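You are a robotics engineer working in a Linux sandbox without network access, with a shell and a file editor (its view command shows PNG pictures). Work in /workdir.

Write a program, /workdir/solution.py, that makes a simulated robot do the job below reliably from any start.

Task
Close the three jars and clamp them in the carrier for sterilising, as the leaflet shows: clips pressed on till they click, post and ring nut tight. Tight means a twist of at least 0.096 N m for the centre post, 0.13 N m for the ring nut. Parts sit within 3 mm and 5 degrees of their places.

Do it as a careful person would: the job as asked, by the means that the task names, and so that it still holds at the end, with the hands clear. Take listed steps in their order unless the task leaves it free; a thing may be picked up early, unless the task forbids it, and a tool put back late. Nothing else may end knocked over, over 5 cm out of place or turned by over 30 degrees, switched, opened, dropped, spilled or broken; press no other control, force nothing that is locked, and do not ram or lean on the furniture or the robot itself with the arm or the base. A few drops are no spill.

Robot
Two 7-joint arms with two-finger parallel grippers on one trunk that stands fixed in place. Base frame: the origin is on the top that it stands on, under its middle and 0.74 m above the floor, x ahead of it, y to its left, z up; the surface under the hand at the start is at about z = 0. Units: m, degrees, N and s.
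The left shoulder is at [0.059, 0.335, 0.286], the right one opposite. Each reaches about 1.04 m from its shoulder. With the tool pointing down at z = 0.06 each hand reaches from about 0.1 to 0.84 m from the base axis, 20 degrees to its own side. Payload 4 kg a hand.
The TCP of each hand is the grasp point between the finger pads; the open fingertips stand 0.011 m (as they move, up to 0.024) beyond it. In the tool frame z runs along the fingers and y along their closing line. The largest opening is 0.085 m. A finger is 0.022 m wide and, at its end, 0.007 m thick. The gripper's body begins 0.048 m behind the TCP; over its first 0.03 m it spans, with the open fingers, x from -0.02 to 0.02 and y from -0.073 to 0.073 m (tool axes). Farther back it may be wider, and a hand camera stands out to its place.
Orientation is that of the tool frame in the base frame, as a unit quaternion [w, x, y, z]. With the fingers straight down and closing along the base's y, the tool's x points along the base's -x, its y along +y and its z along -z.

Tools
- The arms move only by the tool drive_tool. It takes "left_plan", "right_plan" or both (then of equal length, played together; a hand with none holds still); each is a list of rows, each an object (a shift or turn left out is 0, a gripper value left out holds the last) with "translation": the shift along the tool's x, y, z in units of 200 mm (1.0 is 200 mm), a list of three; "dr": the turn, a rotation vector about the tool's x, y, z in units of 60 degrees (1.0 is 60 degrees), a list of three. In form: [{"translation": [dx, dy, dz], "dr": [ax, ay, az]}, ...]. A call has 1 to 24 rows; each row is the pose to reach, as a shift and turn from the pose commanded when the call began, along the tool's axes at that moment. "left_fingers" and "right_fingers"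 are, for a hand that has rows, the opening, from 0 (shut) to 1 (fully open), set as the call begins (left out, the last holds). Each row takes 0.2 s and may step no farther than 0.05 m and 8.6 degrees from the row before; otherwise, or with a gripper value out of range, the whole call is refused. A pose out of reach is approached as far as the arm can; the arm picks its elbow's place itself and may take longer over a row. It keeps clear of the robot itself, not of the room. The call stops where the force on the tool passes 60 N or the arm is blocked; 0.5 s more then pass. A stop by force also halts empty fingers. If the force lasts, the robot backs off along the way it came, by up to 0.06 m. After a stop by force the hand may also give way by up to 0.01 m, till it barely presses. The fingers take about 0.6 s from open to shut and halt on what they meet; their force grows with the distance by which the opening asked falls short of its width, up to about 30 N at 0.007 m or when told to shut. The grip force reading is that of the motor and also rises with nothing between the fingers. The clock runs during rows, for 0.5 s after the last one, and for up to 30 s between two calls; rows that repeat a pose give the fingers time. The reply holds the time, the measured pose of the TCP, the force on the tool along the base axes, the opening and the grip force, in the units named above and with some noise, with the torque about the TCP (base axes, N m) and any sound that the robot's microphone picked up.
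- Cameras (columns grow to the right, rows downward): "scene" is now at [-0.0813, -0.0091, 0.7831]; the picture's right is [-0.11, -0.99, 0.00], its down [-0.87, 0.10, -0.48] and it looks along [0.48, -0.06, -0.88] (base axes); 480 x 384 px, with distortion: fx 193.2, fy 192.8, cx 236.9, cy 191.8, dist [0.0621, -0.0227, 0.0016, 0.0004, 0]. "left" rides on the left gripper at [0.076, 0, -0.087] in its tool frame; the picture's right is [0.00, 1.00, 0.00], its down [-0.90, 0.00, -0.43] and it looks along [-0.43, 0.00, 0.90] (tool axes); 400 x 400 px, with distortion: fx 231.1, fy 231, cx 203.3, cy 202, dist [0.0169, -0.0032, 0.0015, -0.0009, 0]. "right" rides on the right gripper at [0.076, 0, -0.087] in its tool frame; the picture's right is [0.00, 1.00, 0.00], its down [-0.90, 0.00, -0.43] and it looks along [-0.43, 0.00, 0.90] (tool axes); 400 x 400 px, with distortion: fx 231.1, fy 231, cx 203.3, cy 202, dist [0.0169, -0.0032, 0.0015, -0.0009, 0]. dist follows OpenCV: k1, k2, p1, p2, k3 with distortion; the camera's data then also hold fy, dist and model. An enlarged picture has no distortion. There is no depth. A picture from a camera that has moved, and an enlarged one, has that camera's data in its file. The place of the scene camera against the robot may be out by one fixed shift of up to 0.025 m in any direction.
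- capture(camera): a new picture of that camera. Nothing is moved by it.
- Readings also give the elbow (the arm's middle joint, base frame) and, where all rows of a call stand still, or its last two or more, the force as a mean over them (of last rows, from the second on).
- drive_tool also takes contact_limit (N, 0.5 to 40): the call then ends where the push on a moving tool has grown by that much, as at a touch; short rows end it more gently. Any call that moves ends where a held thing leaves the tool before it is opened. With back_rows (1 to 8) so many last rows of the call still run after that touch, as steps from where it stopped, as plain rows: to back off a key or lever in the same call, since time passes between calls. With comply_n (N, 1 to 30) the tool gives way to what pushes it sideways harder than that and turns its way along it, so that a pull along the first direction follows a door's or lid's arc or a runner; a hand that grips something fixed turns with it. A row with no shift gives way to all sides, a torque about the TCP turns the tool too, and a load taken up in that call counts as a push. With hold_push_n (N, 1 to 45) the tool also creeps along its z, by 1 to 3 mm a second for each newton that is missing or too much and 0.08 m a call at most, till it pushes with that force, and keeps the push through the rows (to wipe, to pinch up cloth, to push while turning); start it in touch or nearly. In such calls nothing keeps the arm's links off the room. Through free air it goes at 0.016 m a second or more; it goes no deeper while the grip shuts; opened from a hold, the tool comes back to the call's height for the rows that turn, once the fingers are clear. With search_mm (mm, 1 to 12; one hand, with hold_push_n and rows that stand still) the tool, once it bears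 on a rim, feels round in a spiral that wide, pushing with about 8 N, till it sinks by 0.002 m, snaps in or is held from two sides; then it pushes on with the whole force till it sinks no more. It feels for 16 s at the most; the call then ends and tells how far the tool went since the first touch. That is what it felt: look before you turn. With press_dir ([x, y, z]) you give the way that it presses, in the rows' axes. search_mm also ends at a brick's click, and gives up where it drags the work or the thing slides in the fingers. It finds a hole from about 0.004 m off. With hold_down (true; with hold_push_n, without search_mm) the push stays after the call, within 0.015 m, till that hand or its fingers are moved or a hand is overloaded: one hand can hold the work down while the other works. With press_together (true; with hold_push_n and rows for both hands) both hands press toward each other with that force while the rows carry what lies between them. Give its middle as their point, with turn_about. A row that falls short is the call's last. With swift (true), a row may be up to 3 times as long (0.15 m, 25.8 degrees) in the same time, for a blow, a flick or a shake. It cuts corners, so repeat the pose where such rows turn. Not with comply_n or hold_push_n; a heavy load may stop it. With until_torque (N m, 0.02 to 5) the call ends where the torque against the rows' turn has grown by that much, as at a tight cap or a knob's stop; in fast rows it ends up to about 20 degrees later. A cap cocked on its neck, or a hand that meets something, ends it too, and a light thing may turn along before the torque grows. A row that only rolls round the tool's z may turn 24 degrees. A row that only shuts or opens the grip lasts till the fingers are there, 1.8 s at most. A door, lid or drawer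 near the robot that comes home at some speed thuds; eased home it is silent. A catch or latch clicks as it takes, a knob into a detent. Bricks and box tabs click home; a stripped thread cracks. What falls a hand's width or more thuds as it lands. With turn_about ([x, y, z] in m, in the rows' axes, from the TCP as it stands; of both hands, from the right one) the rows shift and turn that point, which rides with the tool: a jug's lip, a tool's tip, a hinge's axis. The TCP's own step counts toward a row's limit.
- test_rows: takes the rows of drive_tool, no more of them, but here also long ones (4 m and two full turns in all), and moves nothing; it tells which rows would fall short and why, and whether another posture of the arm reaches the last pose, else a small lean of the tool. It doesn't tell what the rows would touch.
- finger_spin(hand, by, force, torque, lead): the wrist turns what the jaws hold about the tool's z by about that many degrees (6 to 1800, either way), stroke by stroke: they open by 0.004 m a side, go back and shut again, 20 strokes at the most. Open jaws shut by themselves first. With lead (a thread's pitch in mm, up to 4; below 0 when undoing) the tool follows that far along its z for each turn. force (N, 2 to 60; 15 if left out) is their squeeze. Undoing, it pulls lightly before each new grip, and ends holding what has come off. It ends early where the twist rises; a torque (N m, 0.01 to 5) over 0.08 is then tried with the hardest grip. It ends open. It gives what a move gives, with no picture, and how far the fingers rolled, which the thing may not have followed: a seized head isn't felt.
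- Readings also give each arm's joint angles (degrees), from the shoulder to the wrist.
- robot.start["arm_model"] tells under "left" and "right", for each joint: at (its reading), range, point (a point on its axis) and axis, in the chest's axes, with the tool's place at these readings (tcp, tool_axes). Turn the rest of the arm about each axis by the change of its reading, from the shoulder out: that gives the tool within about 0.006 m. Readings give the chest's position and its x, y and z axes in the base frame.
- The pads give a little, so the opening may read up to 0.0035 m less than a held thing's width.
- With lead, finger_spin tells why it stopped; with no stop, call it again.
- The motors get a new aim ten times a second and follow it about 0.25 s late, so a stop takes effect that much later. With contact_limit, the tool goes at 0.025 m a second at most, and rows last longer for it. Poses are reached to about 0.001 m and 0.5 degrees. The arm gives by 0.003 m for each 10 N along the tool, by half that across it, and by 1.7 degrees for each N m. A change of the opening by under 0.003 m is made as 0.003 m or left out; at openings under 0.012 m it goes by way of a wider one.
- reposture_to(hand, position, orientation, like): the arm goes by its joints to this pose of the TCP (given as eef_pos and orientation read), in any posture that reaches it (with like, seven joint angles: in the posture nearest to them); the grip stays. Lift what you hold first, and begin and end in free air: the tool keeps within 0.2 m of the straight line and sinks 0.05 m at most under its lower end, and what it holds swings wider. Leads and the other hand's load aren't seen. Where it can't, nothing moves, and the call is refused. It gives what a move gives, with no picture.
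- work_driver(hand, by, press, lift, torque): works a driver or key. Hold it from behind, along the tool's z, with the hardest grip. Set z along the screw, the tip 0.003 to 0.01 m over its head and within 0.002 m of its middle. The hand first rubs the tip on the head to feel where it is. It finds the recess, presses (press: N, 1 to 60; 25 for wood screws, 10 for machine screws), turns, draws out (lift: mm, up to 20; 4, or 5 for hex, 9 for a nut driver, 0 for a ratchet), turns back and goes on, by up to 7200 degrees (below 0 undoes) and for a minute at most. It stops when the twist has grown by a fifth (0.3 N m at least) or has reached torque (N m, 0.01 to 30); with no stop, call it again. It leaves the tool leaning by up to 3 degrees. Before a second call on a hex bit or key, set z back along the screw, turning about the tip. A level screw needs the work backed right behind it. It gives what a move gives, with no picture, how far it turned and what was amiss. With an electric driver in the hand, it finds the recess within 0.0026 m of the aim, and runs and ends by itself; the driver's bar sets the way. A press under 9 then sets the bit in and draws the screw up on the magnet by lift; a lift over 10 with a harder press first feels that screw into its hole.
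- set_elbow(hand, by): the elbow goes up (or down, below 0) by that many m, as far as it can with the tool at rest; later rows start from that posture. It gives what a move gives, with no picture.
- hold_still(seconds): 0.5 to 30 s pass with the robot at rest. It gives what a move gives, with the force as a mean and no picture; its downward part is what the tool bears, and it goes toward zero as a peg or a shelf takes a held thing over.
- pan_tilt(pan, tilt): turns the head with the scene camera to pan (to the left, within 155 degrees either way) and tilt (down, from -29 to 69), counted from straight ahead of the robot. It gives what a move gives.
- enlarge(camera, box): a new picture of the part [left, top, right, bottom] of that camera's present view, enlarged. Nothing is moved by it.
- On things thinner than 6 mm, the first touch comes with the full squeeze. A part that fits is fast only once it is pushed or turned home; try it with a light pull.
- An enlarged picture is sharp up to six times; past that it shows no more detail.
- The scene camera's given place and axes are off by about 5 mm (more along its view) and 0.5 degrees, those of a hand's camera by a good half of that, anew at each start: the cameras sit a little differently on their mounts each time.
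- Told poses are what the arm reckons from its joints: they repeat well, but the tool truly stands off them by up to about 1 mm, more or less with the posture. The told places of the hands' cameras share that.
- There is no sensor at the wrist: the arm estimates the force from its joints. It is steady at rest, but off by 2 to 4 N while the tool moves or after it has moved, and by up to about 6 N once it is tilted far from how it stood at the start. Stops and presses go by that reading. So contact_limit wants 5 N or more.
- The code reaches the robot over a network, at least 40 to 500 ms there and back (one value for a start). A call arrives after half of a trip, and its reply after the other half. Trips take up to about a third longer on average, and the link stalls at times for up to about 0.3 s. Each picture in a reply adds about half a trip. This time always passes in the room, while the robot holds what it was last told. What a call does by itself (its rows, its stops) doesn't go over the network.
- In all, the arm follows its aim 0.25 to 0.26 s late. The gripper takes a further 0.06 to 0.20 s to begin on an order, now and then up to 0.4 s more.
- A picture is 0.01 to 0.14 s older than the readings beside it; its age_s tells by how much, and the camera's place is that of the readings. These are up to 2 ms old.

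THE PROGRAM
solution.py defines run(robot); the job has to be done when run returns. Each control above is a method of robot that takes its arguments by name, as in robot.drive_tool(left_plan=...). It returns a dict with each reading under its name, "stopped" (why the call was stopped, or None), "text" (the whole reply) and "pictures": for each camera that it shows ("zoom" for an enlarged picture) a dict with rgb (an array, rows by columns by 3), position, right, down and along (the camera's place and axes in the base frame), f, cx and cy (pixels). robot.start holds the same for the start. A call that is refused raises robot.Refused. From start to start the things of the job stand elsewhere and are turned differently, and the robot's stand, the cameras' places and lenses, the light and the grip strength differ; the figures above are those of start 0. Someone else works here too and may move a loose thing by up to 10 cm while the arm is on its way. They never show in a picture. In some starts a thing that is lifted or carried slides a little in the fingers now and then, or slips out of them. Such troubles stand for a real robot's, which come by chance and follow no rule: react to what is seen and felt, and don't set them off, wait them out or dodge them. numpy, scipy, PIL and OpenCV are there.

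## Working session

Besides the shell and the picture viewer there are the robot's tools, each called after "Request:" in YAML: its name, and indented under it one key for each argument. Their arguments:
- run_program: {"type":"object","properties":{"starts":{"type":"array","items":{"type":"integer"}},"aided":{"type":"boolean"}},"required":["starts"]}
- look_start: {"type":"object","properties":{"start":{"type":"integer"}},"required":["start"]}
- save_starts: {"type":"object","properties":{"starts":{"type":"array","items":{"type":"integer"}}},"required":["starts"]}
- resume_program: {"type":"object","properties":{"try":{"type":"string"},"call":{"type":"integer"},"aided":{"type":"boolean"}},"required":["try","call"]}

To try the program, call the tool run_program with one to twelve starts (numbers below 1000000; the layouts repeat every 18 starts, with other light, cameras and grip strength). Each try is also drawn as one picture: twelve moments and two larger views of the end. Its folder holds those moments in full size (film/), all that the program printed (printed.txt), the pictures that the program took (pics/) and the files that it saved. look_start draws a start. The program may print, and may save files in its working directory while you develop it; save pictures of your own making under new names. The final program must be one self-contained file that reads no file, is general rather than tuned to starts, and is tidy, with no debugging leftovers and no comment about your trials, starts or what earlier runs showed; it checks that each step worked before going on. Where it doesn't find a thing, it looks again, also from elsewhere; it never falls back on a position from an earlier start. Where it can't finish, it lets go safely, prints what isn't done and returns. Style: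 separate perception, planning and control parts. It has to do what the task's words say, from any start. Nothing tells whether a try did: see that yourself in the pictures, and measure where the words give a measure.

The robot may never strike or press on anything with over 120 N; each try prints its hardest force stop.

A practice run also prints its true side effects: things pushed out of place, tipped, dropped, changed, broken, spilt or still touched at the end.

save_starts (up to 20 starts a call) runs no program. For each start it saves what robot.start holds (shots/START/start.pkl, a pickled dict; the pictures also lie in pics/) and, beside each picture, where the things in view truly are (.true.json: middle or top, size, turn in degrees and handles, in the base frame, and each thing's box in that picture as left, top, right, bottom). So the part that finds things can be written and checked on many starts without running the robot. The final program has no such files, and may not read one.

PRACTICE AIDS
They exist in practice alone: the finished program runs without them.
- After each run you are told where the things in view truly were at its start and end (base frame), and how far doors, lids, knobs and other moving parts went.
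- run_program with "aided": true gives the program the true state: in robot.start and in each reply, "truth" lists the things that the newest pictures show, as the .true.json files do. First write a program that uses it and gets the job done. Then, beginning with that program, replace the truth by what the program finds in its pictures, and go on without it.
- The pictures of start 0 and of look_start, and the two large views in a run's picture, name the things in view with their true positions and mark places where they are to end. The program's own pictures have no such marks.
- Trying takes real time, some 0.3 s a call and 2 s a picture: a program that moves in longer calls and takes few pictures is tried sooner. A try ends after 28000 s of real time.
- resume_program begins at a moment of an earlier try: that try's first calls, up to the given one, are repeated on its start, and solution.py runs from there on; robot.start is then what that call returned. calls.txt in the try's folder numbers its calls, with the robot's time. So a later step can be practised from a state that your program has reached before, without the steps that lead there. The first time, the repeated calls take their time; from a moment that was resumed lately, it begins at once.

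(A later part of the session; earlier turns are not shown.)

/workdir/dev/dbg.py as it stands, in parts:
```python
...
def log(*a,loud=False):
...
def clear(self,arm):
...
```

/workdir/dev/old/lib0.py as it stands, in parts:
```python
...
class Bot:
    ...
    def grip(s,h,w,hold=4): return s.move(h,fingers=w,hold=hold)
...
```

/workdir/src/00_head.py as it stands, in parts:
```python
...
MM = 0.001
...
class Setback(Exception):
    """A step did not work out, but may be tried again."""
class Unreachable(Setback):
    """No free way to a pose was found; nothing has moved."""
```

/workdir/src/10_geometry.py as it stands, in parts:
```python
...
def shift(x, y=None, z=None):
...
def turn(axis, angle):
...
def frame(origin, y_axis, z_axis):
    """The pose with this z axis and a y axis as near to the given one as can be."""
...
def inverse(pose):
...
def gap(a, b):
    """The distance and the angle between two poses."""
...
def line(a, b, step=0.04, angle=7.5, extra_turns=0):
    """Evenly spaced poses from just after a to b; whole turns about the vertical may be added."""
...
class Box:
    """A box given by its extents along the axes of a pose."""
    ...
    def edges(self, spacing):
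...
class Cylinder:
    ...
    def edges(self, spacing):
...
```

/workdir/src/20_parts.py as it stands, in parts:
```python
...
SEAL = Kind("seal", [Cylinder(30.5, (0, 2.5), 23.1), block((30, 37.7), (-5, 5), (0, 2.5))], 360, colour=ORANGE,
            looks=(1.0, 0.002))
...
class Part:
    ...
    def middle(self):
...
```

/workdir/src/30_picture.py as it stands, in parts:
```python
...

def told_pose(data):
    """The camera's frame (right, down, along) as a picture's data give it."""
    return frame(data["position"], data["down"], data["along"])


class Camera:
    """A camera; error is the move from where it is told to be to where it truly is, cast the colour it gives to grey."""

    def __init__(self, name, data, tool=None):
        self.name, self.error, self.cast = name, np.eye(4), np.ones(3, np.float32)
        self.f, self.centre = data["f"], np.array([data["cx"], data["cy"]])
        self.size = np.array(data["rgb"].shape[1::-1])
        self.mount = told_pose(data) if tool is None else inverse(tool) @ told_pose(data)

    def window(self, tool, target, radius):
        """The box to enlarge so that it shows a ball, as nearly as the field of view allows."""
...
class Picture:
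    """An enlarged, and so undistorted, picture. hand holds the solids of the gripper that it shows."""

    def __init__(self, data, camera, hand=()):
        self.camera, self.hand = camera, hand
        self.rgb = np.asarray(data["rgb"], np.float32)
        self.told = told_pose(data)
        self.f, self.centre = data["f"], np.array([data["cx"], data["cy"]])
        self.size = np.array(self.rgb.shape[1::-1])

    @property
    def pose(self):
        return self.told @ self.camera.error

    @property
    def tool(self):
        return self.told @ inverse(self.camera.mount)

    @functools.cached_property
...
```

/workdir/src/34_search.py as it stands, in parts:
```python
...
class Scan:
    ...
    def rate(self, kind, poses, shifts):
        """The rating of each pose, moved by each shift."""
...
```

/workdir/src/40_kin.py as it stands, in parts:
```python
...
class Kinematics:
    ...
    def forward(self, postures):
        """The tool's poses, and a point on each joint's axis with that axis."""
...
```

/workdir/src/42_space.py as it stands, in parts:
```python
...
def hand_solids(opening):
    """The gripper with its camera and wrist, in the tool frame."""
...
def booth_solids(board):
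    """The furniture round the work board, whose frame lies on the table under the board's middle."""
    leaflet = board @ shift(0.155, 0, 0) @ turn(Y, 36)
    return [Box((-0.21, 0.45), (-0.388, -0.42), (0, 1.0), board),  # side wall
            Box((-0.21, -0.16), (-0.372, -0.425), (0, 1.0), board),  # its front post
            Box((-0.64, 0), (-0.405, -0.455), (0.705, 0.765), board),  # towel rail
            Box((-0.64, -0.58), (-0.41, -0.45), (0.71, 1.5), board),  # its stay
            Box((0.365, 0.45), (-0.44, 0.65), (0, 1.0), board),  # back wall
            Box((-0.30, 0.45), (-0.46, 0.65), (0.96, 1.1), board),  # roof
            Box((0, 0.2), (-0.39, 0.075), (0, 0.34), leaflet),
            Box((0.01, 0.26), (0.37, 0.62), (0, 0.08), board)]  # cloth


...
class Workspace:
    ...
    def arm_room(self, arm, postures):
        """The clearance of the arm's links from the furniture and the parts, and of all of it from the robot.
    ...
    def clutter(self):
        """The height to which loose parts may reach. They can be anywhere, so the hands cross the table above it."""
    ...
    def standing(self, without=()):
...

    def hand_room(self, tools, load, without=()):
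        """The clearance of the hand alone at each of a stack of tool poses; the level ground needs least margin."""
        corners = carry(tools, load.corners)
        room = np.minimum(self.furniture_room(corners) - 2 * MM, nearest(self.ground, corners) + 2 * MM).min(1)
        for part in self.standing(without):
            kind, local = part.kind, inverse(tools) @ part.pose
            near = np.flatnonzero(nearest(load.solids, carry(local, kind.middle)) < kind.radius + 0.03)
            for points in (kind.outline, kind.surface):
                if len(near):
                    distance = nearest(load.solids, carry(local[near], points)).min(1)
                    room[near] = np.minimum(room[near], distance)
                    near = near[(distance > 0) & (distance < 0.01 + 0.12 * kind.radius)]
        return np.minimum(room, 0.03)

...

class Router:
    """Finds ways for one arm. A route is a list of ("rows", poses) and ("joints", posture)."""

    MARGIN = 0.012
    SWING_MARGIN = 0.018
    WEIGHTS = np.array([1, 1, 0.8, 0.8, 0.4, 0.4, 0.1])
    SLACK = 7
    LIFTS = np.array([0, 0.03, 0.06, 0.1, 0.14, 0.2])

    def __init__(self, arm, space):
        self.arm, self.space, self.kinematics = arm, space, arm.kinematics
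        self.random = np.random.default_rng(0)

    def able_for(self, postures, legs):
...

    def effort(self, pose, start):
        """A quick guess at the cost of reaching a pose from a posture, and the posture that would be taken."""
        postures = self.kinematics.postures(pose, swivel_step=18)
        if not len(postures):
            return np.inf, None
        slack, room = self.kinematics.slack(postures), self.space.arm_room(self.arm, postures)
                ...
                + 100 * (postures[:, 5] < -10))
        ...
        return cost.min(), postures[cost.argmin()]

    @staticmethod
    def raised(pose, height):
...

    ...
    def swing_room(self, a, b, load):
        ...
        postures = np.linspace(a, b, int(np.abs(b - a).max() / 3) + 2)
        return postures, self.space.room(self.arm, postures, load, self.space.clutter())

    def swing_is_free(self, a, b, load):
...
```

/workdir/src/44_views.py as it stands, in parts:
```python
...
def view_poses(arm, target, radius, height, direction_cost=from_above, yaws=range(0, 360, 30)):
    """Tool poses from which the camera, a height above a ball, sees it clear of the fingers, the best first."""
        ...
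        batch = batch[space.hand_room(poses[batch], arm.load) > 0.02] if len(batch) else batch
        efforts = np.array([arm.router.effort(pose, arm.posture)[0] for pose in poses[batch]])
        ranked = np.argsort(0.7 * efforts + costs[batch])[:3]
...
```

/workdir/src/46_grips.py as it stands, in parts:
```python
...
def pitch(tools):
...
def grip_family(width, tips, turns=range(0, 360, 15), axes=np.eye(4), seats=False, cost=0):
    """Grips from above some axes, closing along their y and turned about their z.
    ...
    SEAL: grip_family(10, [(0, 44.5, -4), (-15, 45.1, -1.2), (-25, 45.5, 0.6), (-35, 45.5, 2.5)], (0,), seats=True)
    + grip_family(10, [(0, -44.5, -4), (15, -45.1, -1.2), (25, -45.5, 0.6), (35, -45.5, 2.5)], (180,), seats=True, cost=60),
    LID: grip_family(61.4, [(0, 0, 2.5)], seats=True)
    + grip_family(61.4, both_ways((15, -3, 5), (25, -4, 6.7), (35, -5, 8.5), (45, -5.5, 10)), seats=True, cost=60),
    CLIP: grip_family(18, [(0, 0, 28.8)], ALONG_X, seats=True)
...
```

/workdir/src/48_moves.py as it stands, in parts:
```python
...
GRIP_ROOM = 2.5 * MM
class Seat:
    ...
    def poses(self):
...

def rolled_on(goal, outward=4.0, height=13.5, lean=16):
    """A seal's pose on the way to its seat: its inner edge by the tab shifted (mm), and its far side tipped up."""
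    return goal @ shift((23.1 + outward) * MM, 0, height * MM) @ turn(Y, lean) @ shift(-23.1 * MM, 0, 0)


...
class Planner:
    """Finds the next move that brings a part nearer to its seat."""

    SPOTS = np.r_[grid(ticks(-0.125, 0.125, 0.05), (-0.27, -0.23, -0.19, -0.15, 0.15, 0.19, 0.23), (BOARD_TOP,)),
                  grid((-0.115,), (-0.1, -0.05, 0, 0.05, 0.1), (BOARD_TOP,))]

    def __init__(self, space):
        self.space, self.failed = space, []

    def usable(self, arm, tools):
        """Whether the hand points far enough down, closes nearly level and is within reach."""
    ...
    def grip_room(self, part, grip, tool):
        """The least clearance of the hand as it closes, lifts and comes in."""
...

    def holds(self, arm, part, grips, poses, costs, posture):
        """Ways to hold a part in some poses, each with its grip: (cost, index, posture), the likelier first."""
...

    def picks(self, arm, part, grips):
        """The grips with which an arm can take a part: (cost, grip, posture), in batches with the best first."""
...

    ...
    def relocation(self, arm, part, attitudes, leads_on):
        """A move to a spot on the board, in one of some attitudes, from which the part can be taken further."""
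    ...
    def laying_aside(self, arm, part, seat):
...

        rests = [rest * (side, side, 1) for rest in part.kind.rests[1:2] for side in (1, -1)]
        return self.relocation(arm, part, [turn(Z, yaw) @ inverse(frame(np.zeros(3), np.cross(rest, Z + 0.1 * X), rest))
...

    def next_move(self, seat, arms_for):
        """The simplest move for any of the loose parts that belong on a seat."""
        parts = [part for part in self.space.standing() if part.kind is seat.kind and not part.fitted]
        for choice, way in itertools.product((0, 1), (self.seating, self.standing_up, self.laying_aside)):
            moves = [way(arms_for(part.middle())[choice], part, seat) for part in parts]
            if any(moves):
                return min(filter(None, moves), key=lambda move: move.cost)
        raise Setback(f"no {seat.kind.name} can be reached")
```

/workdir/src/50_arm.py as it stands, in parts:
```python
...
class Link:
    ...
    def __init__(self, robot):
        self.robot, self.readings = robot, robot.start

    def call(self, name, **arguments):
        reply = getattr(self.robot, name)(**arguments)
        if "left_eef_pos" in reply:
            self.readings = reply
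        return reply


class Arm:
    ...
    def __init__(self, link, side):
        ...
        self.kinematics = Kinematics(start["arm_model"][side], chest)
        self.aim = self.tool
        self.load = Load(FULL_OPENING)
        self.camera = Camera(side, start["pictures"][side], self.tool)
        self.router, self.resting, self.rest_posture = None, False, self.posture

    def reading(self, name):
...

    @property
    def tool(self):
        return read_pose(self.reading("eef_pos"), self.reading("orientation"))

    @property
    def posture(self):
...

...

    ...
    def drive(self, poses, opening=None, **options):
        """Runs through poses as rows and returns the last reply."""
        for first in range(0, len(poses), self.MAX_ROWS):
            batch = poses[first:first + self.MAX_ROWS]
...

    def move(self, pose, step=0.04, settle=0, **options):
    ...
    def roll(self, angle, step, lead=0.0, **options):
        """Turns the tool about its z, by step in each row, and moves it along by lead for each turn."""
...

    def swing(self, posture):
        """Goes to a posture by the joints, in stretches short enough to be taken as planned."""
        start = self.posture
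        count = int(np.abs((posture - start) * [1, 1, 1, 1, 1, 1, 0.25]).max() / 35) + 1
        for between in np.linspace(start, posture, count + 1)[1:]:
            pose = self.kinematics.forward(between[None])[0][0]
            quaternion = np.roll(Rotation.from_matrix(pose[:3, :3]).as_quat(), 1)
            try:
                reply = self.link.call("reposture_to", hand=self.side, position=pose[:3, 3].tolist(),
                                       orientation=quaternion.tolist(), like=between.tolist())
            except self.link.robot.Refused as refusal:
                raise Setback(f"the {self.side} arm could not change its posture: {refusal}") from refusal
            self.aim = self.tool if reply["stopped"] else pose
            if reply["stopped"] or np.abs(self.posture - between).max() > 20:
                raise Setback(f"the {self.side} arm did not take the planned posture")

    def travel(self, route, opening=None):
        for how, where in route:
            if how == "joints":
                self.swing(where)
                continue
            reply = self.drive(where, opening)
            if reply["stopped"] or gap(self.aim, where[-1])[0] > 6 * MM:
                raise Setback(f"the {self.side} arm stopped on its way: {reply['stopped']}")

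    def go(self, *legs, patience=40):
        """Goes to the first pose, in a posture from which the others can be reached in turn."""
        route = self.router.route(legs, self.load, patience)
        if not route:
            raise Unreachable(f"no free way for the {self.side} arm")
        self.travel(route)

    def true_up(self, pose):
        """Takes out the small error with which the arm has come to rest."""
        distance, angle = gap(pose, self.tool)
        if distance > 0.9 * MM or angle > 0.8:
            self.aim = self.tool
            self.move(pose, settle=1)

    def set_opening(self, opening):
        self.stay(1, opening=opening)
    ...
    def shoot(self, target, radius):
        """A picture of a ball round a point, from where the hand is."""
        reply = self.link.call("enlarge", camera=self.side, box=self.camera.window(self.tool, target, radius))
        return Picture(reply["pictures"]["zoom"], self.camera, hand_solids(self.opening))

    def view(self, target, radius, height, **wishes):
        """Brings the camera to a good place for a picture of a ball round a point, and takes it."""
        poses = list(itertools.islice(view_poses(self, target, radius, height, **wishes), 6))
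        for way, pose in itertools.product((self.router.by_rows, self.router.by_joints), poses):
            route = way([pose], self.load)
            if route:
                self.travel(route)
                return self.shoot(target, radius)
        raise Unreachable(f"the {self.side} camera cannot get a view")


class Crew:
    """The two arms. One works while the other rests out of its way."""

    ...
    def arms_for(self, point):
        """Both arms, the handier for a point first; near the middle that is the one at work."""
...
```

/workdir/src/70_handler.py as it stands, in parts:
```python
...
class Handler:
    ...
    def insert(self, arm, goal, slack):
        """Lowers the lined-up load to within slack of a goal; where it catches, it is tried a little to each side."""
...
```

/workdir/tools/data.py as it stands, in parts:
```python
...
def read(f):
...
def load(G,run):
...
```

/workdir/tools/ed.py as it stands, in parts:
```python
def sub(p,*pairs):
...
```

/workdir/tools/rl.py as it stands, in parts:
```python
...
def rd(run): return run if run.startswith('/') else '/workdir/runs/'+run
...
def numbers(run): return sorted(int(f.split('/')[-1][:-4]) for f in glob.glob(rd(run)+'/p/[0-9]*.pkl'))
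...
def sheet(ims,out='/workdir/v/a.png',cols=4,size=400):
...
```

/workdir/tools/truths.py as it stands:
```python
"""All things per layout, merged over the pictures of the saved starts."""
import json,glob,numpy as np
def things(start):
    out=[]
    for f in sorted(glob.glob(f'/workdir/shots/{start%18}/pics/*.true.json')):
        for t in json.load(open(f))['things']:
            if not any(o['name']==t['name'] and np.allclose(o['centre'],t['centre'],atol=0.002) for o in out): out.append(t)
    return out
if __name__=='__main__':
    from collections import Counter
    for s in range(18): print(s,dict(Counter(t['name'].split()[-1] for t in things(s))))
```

```bash
cd /workdir; export OMP_NUM_THREADS=1; python3 - <<'E'
import sys; sys.path.insert(0,'tools')
from rl import *
from data import read
import cv2, json
from PIL import ImageDraw
ims=[]
for f,b in (('shots/0/pics/000_scene.png',(0.365,-0.055)),('shots/41/pics/000_scene.png',(0.315,-0.055))):
    d=read(f); k=2
    im=Image.fromarray(d['rgb']).resize((480*k,384*k),Image.LANCZOS); dr=ImageDraw.Draw(im)
    T=told_pose(d); Kmat=np.array([[d['f'],0,d['cx']],[0,d['fy'],d['cy']],[0,0,1]])
    def pr(P):
        S=(np.array(P)-T[:3,3])@T[:3,:3]; ok=S[:,2]>0.05
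        px=cv2.projectPoints(S,np.zeros(3),np.zeros(3),Kmat,np.array(d['dist'],float))[0][:,0]
        return px*k,ok&(np.abs(S[:,:2]/S[:,2:]).max(1)<1.4)
    for s in booth_solids(shift(*b,0)):
        e=s.edges(0.01)[:,:3]; px,ok=pr(e)
        for p in px[ok]: dr.point(tuple(p),fill=(0,255,255))
    px,_=pr([[0.608,0.439,0.196],[0.608,0.439,0]]); dr.line([tuple(px[0]),tuple(px[1])],fill=(255,0,0),width=2)
    ims.append(im.crop((0,0,600,600)))
sheet(ims,cols=2,size=700)
E
```

```text
(no output)
```

View /workdir/v/a.png

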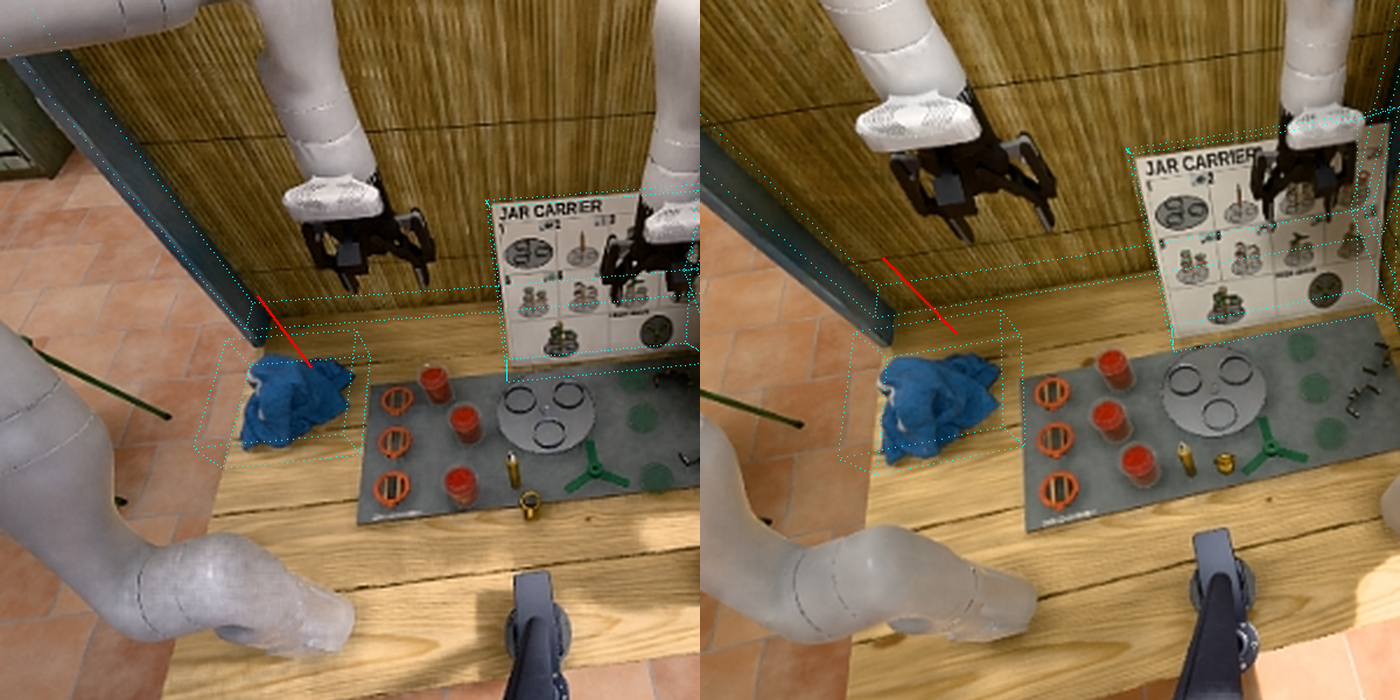

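```bash
cd /workdir; export OMP_NUM_THREADS=1; cat > tools/moved.py <<'E'
"""Which things changed place between the pictures of a run, before anything was picked."""
import sys; sys.path.insert(0,'/workdir/tools')
from rl import *
import truths
for run in sys.argv[1:]:
    s=int(run.split('start')[1]); known=truths.things(s); seen=[]
    if glob.glob(rd(run)+'/log.json'): T=[(i,[e['truth']]) for i,e in enumerate(json.load(open(rd(run)+'/log.json'))['log']) if 'truth' in e]
    else: T=[(n,pickle.load(open(f'{rd(run)}/p/{n}.pkl','rb'))['truth']) for n in numbers(run) if n<150]
    for n,tr in T:
        for t in tr:
            if not any(o['name']==t['name'] and np.allclose(o['centre'],t['centre'],atol=0.004) for o in known+seen):
                seen.append(t); print(run,n,t['name'],t['centre'],t['tilt'])
E
python3 tools/moved.py 013_start{18,19,20,21,22,23,24,25,26} 017_start{0,1,2,4,6,8}; python3 -c "
import sys; sys.path.insert(0,'tools'); import truths
for s in (3,5): print([(t['name'].split()[-1],t['centre']) for t in truths.things(s)])"
```

```text
013_start21 59 glass lid [0.365, -0.29, 0.018] 0
013_start21 62 glass lid [0.467, -0.274, 0.018] 0
017_start0 4 carrier base [0.405, -0.055, 0.025] 0
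017_start0 6 jar carrier work board [0.365, -0.055, 0.012] 0
[('jar', [0.233, 0.059, 0.05]), ('seal', [0.269, 0.185, 0.019]), ('lid', [0.281, -0.289, 0.018]), ('jar', [0.389, 0.046, 0.05]), ('seal', [0.365, 0.185, 0.019]), ('jar', [0.507, 0.057, 0.05]), ('seal', [0.461, 0.185, 0.019]), ('holder', [0.278, -0.18, 0.018]), ('clip', [0.3, -0.459, 0.018]), ('clip', [0.255, -0.384, 0.017]), ('clip', [0.422, -0.423, 0.017]), ('post', [0.255, -0.035, 0.072]), ('nut', [0.201, -0.071, 0.015]), ('towel', [0.208, -0.537, 0.585]), ('base', [0.405, -0.105, 0.025]), ('t-shirt', [0.486, 0.383, 0.035])]
[('jar', [0.222, 0.093, 0.05]), ('seal', [0.219, 0.235, 0.019]), ('lid', [0.219, -0.24, 0.018]), ('jar', [0.315, 0.13, 0.05]), ('seal', [0.315, 0.235, 0.019]), ('lid', [0.315, -0.24, 0.018]), ('jar', [0.419, 0.111, 0.05]), ('seal', [0.411, 0.235, 0.019]), ('lid', [0.411, -0.24, 0.018]), ('holder', [0.228, -0.13, 0.018]), ('clip', [0.24, -0.415, 0.014]), ('clip', [0.274, -0.314, 0.017]), ('clip', [0.348, -0.377, 0.017]), ('post', [0.205, 0.015, 0.072]), ('nut', [0.2, -0.045, 0.037]), ('leaflet', [0.587, -0.215, 0.133])]Traceback (most recent call last):
  File "/workdir/tools/moved.py", line 12, in <module>
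    seen.append(t); print(run,n,t['name'],t['centre'],t['tilt'])
                                                      ~^^^^^^^^
KeyError: 'tilt'
```

```bash
cd /workdir; cp -r src dev/old/src_020; cat > /tmp/e1.py <<'E'
import sys; sys.path.insert(0,'tools')
from ed import *
sub('src/30_picture.py',
'''    """An enlarged, and so undistorted, picture. hand holds the solids of the gripper that it shows."""

    def __init__(self, data, camera, hand=()):
        self.camera, self.hand = camera, hand
        self.rgb = np.asarray(data["rgb"], np.float32)
        self.told = told_pose(data)
''','''    """An enlarged, and so undistorted, picture. tool is the pose of the hand that took it, and hand its solids."""

    def __init__(self, data, camera, tool=np.eye(4), hand=()):
        self.camera, self.tool, self.hand = camera, tool, hand
        self.rgb = np.asarray(data["rgb"], np.float32)
''',
'''        return self.told @ self.camera.error

    @property
    def tool(self):
        return self.told @ inverse(self.camera.mount)
''','''        return self.tool @ self.camera.mount @ self.camera.error
''',
'''def told_pose(data):
    """The camera's frame (right, down, along) as a picture's data give it."""
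    return frame(data["position"], data["down"], data["along"])


''','',
'''    def __init__(self, name, data, tool=None):
        self.name, self.error, self.cast = name, np.eye(4), np.ones(3, np.float32)
''','''    def __init__(self, data, tool=np.eye(4)):
        self.error, self.cast = np.eye(4), np.ones(3, np.float32)
''',
'''        self.mount = told_pose(data) if tool is None else inverse(tool) @ told_pose(data)
''','''        self.mount = inverse(tool) @ frame(data["position"], data["down"], data["along"])
''')

sub('src/42_space.py',
'''            Box((0.365, 0.45), (-0.44, 0.65), (0, 1.0), board),  # back wall
''','''            Box((0.35, 0.45), (-0.44, 0.65), (0, 1.0), board),  # back wall
            Box((0.29, 0.45), (0.53, 0.66), (0, 1.0), board),  # its left post
            Box((0.29, 0.45), (-0.36, -0.44), (0, 1.0), board),  # its right post
''',
'''        """The clearance of the hand alone at each of a stack of tool poses; the level ground needs least margin."""
''','''        """The clearance of the hand alone at each of a stack of tool poses; the ground and what is fitted need less."""
''',
'''                    room[near] = np.minimum(room[near], distance)
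''','''                    room[near] = np.minimum(room[near], distance + 1.5 * MM * part.fitted)
''',
'''        self.random = np.random.default_rng(0)
''','''        self.random, self.refused = np.random.default_rng(0), []
''',
'''        return postures, self.space.room(self.arm, postures, load, self.space.clutter())
''','''        room = self.space.room(self.arm, postures, load, self.space.clutter())
        for posture in self.refused:
            room[np.abs(postures - posture).max(1) < 10] = 0
        return postures, room
''')
between('src/42_space.py','    def effort(self, pose, start):','    @staticmethod','''    def stances(self, pose):
        """A few postures that reach a pose with some room to spare, and what each of them costs."""
        postures = self.kinematics.postures(pose, swivel_step=18)
        if not len(postures):
            return postures, np.zeros(0)
        slack, room = self.kinematics.slack(postures), self.space.arm_room(self.arm, postures)
        costs = 3 * np.maximum(0, 25 - slack) + 3000 * np.maximum(0, 0.035 - room) + 100 * (postures[:, 5] < -10)
        good = (slack > self.SLACK + 1) & (room > 0.006)
        return postures[good], costs[good]

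''')
sub('src/42_space.py','''class Router:
''','''def easiest(stances, start):
    """The least cost of getting from a posture into one of some stances, and that stance."""
    postures, costs = stances
    costs = costs + np.abs(postures - start).max(1)
    return (costs.min(), postures[costs.argmin()]) if len(costs) else (np.inf, None)


class Router:
''')
sub('src/44_views.py','arm.router.effort(pose, arm.posture)[0]','easiest(arm.router.stances(pose), arm.posture)[0]')

sub('src/46_grips.py',
'''(180,), seats=True, cost=60),
''','''(180,), seats=True, cost=60)
    + grip_family(10, [(0, 42.5, 0.7), (-15, 42.8, 3.5), (-25, 43, 5.3)], (0,), seats=True, cost=400),
''')

sub('src/48_moves.py',
'''def rolled_on(goal, outward=4.0, height=13.5, lean=16):
    """A seal's pose on the way to its seat: its inner edge by the tab shifted (mm), and its far side tipped up."""
    return goal @ shift((23.1 + outward) * MM, 0, height * MM) @ turn(Y, lean) @ shift(-23.1 * MM, 0, 0)
''','''def way_in(kind, goal):
    """The poses through which a part comes to its seat, to be let go in the last of them.

    A seal fits too closely to go on level. With its far side tipped up, its inner edge by the tab is
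    hooked against the jar's neck; that leaves all the play to the far side, which is then rolled down.
    """
    if kind is not SEAL:
        return [goal]
    return [goal @ shift((23.1 + outward) * MM, 0, height * MM) @ turn(Y, lean) @ shift(-23.1 * MM, 0, 0)
            for outward, height, lean in ((3.5, 13.5, 12), (3.5, 4, 12), (-2.3, 3.2, 12), (-2.3, 1.3, 0))]
''',
'''    """Finds the next move that brings a part nearer to its seat."""

''','''    """Finds the next move that brings a part nearer to its seat. It rates no more than PATIENCE poses for each way."""

    PATIENCE = 2500
''',
'''        self.space, self.failed = space, []
''','''        self.space, self.failed, self.rated, self.patience = space, [], {}, self.PATIENCE
''')
between('src/48_moves.py','    def holds(self, arm','    def picks(','''    def rate(self, arm, part, grip, tool):
        """The hand's clearance with a grip at a pose, and the arm's stances for it."""
        key = arm, part, grip.width, *np.round(tool[:3].ravel(), 4)
        if key not in self.rated:
            room = self.grip_room(part, grip, tool)
            self.rated[key] = room, arm.router.stances(tool) if room > GRIP_ROOM else (np.zeros((0, 7)), np.zeros(0))
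            self.patience -= 1
        return self.rated[key]

    def holds(self, arm, part, grips, poses, costs, posture):
        """Ways to hold a part in some poses, each with its grip: (cost, index, posture), the likelier first."""
        tools = poses @ np.array([grip.pose for grip in grips])
        costs = costs + 0.5 * pitch(tools) + 300 * np.abs(tools[:, 2, 1])
        turns = Rotation.from_matrix(tools[:, :3, :3] @ arm.kinematics.forward(posture[None])[0][0, :3, :3].T).magnitude()
        order = np.argsort(costs + 0.3 * np.degrees(turns))
        self.patience -= 0.5
        for index in itertools.takewhile(lambda _: self.patience > 0, order[self.usable(arm, tools)[order]]):
            room, stances = self.rate(arm, part, grips[index], tools[index])
            effort, taken = easiest(stances, posture)
            if np.isfinite(effort):
                yield costs[index] + 15000 * max(0, 0.009 - room) + 0.7 * effort, index, taken

''')
between('src/48_moves.py','        rests = [rest * (side','            return' if False else '    def next_move','''        rests = [rest * (side, side, 1) for rest in part.kind.rests[1:2] for side in (1, -1) if abs(rest[2]) < 0.5]
        return self.relocation(arm, part, [turn(Z, yaw) @ inverse(frame(np.zeros(3), np.cross(rest, Z + 0.1 * X), rest))
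                                           for rest in rests for yaw in range(0, 360, 30)], leads_on)

''')
between('src/48_moves.py','    def next_move',None,'''    def next_move(self, seat, arms_for):
        """The simplest move for any of the loose parts that belong on a seat."""
        self.rated.clear()
        for choice, way in itertools.product((0, 1), (self.seating, self.standing_up, self.laying_aside)):
            moves = []
            for part in self.space.loose(seat.kind):
                self.patience = self.PATIENCE
                moves.append(way(arms_for(part.middle())[choice], part, seat))
            if any(moves):
                return min(filter(None, moves), key=lambda move: move.cost)
        raise Unreachable(f"no {seat.kind.name} can be reached")


''')
sub('src/42_space.py','''    def hand_room(self''','''    def loose(self, *kinds):
        return [part for part in self.standing() if part.kind in kinds and not part.fitted]

    def hand_room(self''')

sub('src/50_arm.py',
'''        self.robot, self.readings = robot, robot.start

    def call(self, name, **arguments):
        reply = getattr(self.robot, name)(**arguments)
        if "left_eef_pos" in reply:
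            self.readings = reply
        return reply
''','''        self.robot, self.readings, self.at_rest = robot, robot.start, True

    def call(self, name, **arguments):
        try:
            reply = getattr(self.robot, name)(**arguments)
        except self.robot.Refused as refusal:
            raise Unreachable(f"{name} was refused: {refusal}") from refusal
        if "left_eef_pos" in reply:
            self.readings, self.at_rest = reply, name == "hold_still"
        return reply

    def settle(self):
        """Lets the arms come fully to rest, so that the readings stay true."""
        if not self.at_rest:
            self.call("hold_still", seconds=0.5)
''',
'Camera(side, start["pictures"][side], self.tool)','Camera(start["pictures"][side], self.tool)',
'''    @property
    def force(self):
        return self.reading("wrist_force")

''','',
'''        """Runs through poses as rows and returns the last reply."""
''','''        """Runs through poses as rows, till the arm is stopped or falls short, and returns the last reply."""
''',
'''                self.aim = self.tool
            if reply["stopped"]:
                break
''','''                self.aim = self.tool
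                break
''')
between('src/50_arm.py','    def swing(self, posture)','    def true_up','''    def swing(self, posture):
        """Goes to a posture by the joints, in stretches short enough to be taken as planned. Tells if it got there."""
        start = self.posture
        count = int(np.abs((posture - start) * [1, 1, 1, 1, 1, 1, 0.25]).max() / 35) + 1
        for between in np.linspace(start, posture, count + 1)[1:]:
            pose = self.kinematics.forward(between[None])[0][0]
            quaternion = np.roll(Rotation.from_matrix(pose[:3, :3]).as_quat(), 1)
            try:
                reply = self.link.call("reposture_to", hand=self.side, position=pose[:3, 3].tolist(),
                                       orientation=quaternion.tolist(), like=between.tolist())
            except Unreachable:
                self.router.refused.append(between)
                return False
            self.aim = self.tool if reply["stopped"] else pose
            if reply["stopped"]:
                self.router.refused.append(between)
                raise Setback(f"the {self.side} arm was stopped: {reply['stopped']}")
            if np.abs(self.posture - between).max() > 20:
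                return False
        return True

    def glide(self, path):
        """Goes along a path of poses. Tells if it got to the end."""
        stopped = self.drive(path)["stopped"]
        if stopped:
            raise Setback(f"the {self.side} arm was stopped: {stopped}")
        return gap(self.aim, path[-1])[0] < 6 * MM

    def travel(self, plan):
        """Follows the route that plan gives, and asks for a new one where the arm does not move as foreseen."""
        for _ in range(4):
            route = plan()
            if not route:
                break
            if all(self.swing(where) if how == "joints" else self.glide(where) for how, where in route):
                return
        raise Unreachable(f"there is no free way for the {self.side} arm")

    def go(self, *legs, patience=40):
        """Goes to the first pose, in a posture from which the others can be reached in turn."""
        self.travel(lambda: self.router.route(legs, self.load, patience))

''')
sub('src/50_arm.py',
'''        distance, angle = gap(pose, self.tool)
        if distance > 0.9''','''        self.link.settle()
        distance, angle = gap(pose, self.tool)
        if distance > 0.9''',
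'''        reply = self.link.call("enlarge", camera=self.side, box=self.camera.window(self.tool, target, radius))
        return Picture(reply["pictures"]["zoom"], self.camera, hand_solids(self.opening))
''','''        self.link.settle()
        reply = self.link.call("enlarge", camera=self.side, box=self.camera.window(self.tool, target, radius))
        return Picture(reply["pictures"]["zoom"], self.camera, self.tool, hand_solids(self.opening))
''')
between('src/50_arm.py','        poses = list(itertools.islice(view_poses','class Crew','''        poses = list(itertools.islice(view_poses(self, target, radius, height, **wishes), 6))
        ways = list(itertools.product((self.router.by_rows, self.router.by_joints), poses))
        self.travel(lambda: next(filter(None, (way([pose], self.load) for way, pose in ways)), None))
        return self.shoot(target, radius)


''')
E
python3 /tmp/e1.py; cat >> src/00_head.py <<'E'
E
tail -12 src/00_head.py
```

```text
MM = 0.001
X, Y, Z = np.eye(3)


class Setback(Exception):
    """A step did not work out, but may be tried again."""


class Unreachable(Setback):
    """No free way to a pose was found; nothing has moved."""
```

```bash
cd /workdir && ls -la . src dev tools && wc -l src/* && cat build.sh
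```

```text
.:
total 156
drwxr-xr-x 10 agent agent   4096 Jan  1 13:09 .
drwxr-xr-x 22 root  root    4096 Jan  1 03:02 ..
-rwxr-xr-x  1 agent agent    345 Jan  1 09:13 build.sh
drwxr-xr-x  3 agent agent   4096 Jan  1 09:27 dev
drwxr-xr-x  2 agent agent   4096 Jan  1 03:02 pics
drwxr-xr-x 38 agent agent   4096 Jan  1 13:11 runs
drwxr-xr-x 40 agent agent   4096 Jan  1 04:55 shots
-rw-r--r--  1 agent agent 113956 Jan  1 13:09 solution.py
drwxr-xr-x  2 agent agent   4096 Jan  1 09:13 src
drwxr-xr-x  3 agent agent   4096 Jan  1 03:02 start0
drwxr-xr-x  2 agent agent   4096 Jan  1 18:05 tools
drwxr-xr-x  2 agent agent   4096 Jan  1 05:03 v

dev:
total 28
drwxr-xr-x  3 agent agent 4096 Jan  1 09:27 .
drwxr-xr-x 10 agent agent 4096 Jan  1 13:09 ..
-rw-r--r--  1 agent agent  279 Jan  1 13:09 all.py
-rw-r--r--  1 agent agent 8023 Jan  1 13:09 dbg.py
drwxr-xr-x  3 agent agent 4096 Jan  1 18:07 old
-rw-r--r--  1 agent agent  302 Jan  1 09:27 survey.py

src:
total 148
drwxr-xr-x  2 agent agent  4096 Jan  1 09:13 .
drwxr-xr-x 10 agent agent  4096 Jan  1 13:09 ..
-rw-r--r--  1 agent agent   703 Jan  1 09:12 00_head.py
-rw-r--r--  1 agent agent  8582 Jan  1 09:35 10_geometry.py
-rw-r--r--  1 agent agent  4918 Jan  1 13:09 20_parts.py
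-rw-r--r--  1 agent agent  6057 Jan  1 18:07 30_picture.py
-rw-r--r--  1 agent agent  7192 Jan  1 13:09 32_fit.py
-rw-r--r--  1 agent agent 10828 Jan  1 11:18 34_search.py
-rw-r--r--  1 agent agent  5461 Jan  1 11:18 40_kin.py
-rw-r--r--  1 agent agent 17904 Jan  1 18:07 42_space.py
-rw-r--r--  1 agent agent  2875 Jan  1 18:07 44_views.py
-rw-r--r--  1 agent agent  3330 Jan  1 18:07 46_grips.py
-rw-r--r--  1 agent agent 10589 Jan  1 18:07 48_moves.py
-rw-r--r--  1 agent agent  8284 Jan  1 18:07 50_arm.py
-rw-r--r--  1 agent agent 12199 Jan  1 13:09 60_lookout.py
-rw-r--r--  1 agent agent  5465 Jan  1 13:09 70_handler.py
-rw-r--r--  1 agent agent  3397 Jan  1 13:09 80_job.py
-rw-r--r--  1 agent agent   177 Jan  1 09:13 90_run.py

tools:
total 80
drwxr-xr-x  2 agent agent 4096 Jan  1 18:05 .
drwxr-xr-x 10 agent agent 4096 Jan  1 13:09 ..
-rw-r--r--  1 agent agent 2132 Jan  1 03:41 cam.py
-rw-r--r--  1 agent agent 2665 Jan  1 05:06 data.py
-rw-r--r--  1 agent agent  285 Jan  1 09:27 ed.py
-rw-r--r--  1 agent agent 1729 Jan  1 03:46 fitik.py
-rw-r--r--  1 agent agent  653 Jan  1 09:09 gripcheck.py
-rw-r--r--  1 agent agent  968 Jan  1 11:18 idents.py
-rwxr-xr-x  1 agent agent  450 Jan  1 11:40 lg.sh
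-rw-r--r--  1 agent agent 3103 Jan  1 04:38 mock.py
-rw-r--r--  1 agent agent  735 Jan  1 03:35 mont.py
-rw-r--r--  1 agent agent  744 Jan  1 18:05 moved.py
-rw-r--r--  1 agent agent 3159 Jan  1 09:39 plancheck.py
-rw-r--r--  1 agent agent 1574 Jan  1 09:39 rank.py
-rw-r--r--  1 agent agent 2062 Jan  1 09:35 rl.py
-rwxr-xr-x  1 agent agent  191 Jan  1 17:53 sh.sh
-rw-r--r--  1 agent agent 3335 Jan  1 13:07 sizes.py
-rw-r--r--  1 agent agent 1020 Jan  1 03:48 t1.py
-rw-r--r--  1 agent agent  550 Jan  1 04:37 truths.py
-rw-r--r--  1 agent agent 3574 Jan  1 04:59 viz.py
    29 src/00_head.py
   224 src/10_geometry.py
    87 src/20_parts.py
   119 src/30_picture.py
   128 src/32_fit.py
   208 src/34_search.py
   107 src/40_kin.py
   336 src/42_space.py
    51 src/44_views.py
    67 src/46_grips.py
   203 src/48_moves.py
   190 src/50_arm.py
   234 src/60_lookout.py
   114 src/70_handler.py
    83 src/80_job.py
     7 src/90_run.py
  2187 total
#!/bin/bash
# build.sh [experiment file [state.pkl]]: without one, the final program
cd /workdir
if [ -n "$1" ]; then cat $(ls src/*.py | grep -v 90_) dev/dbg.py "$1" > solution.py; else cat src/*.py > solution.py; fi
if [ -n "$2" ]; then echo "BLOB='$(base64 -w0 $2)'" >> solution.py; fi
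python3 -m py_compile solution.py && rm -rf __pycache__
```

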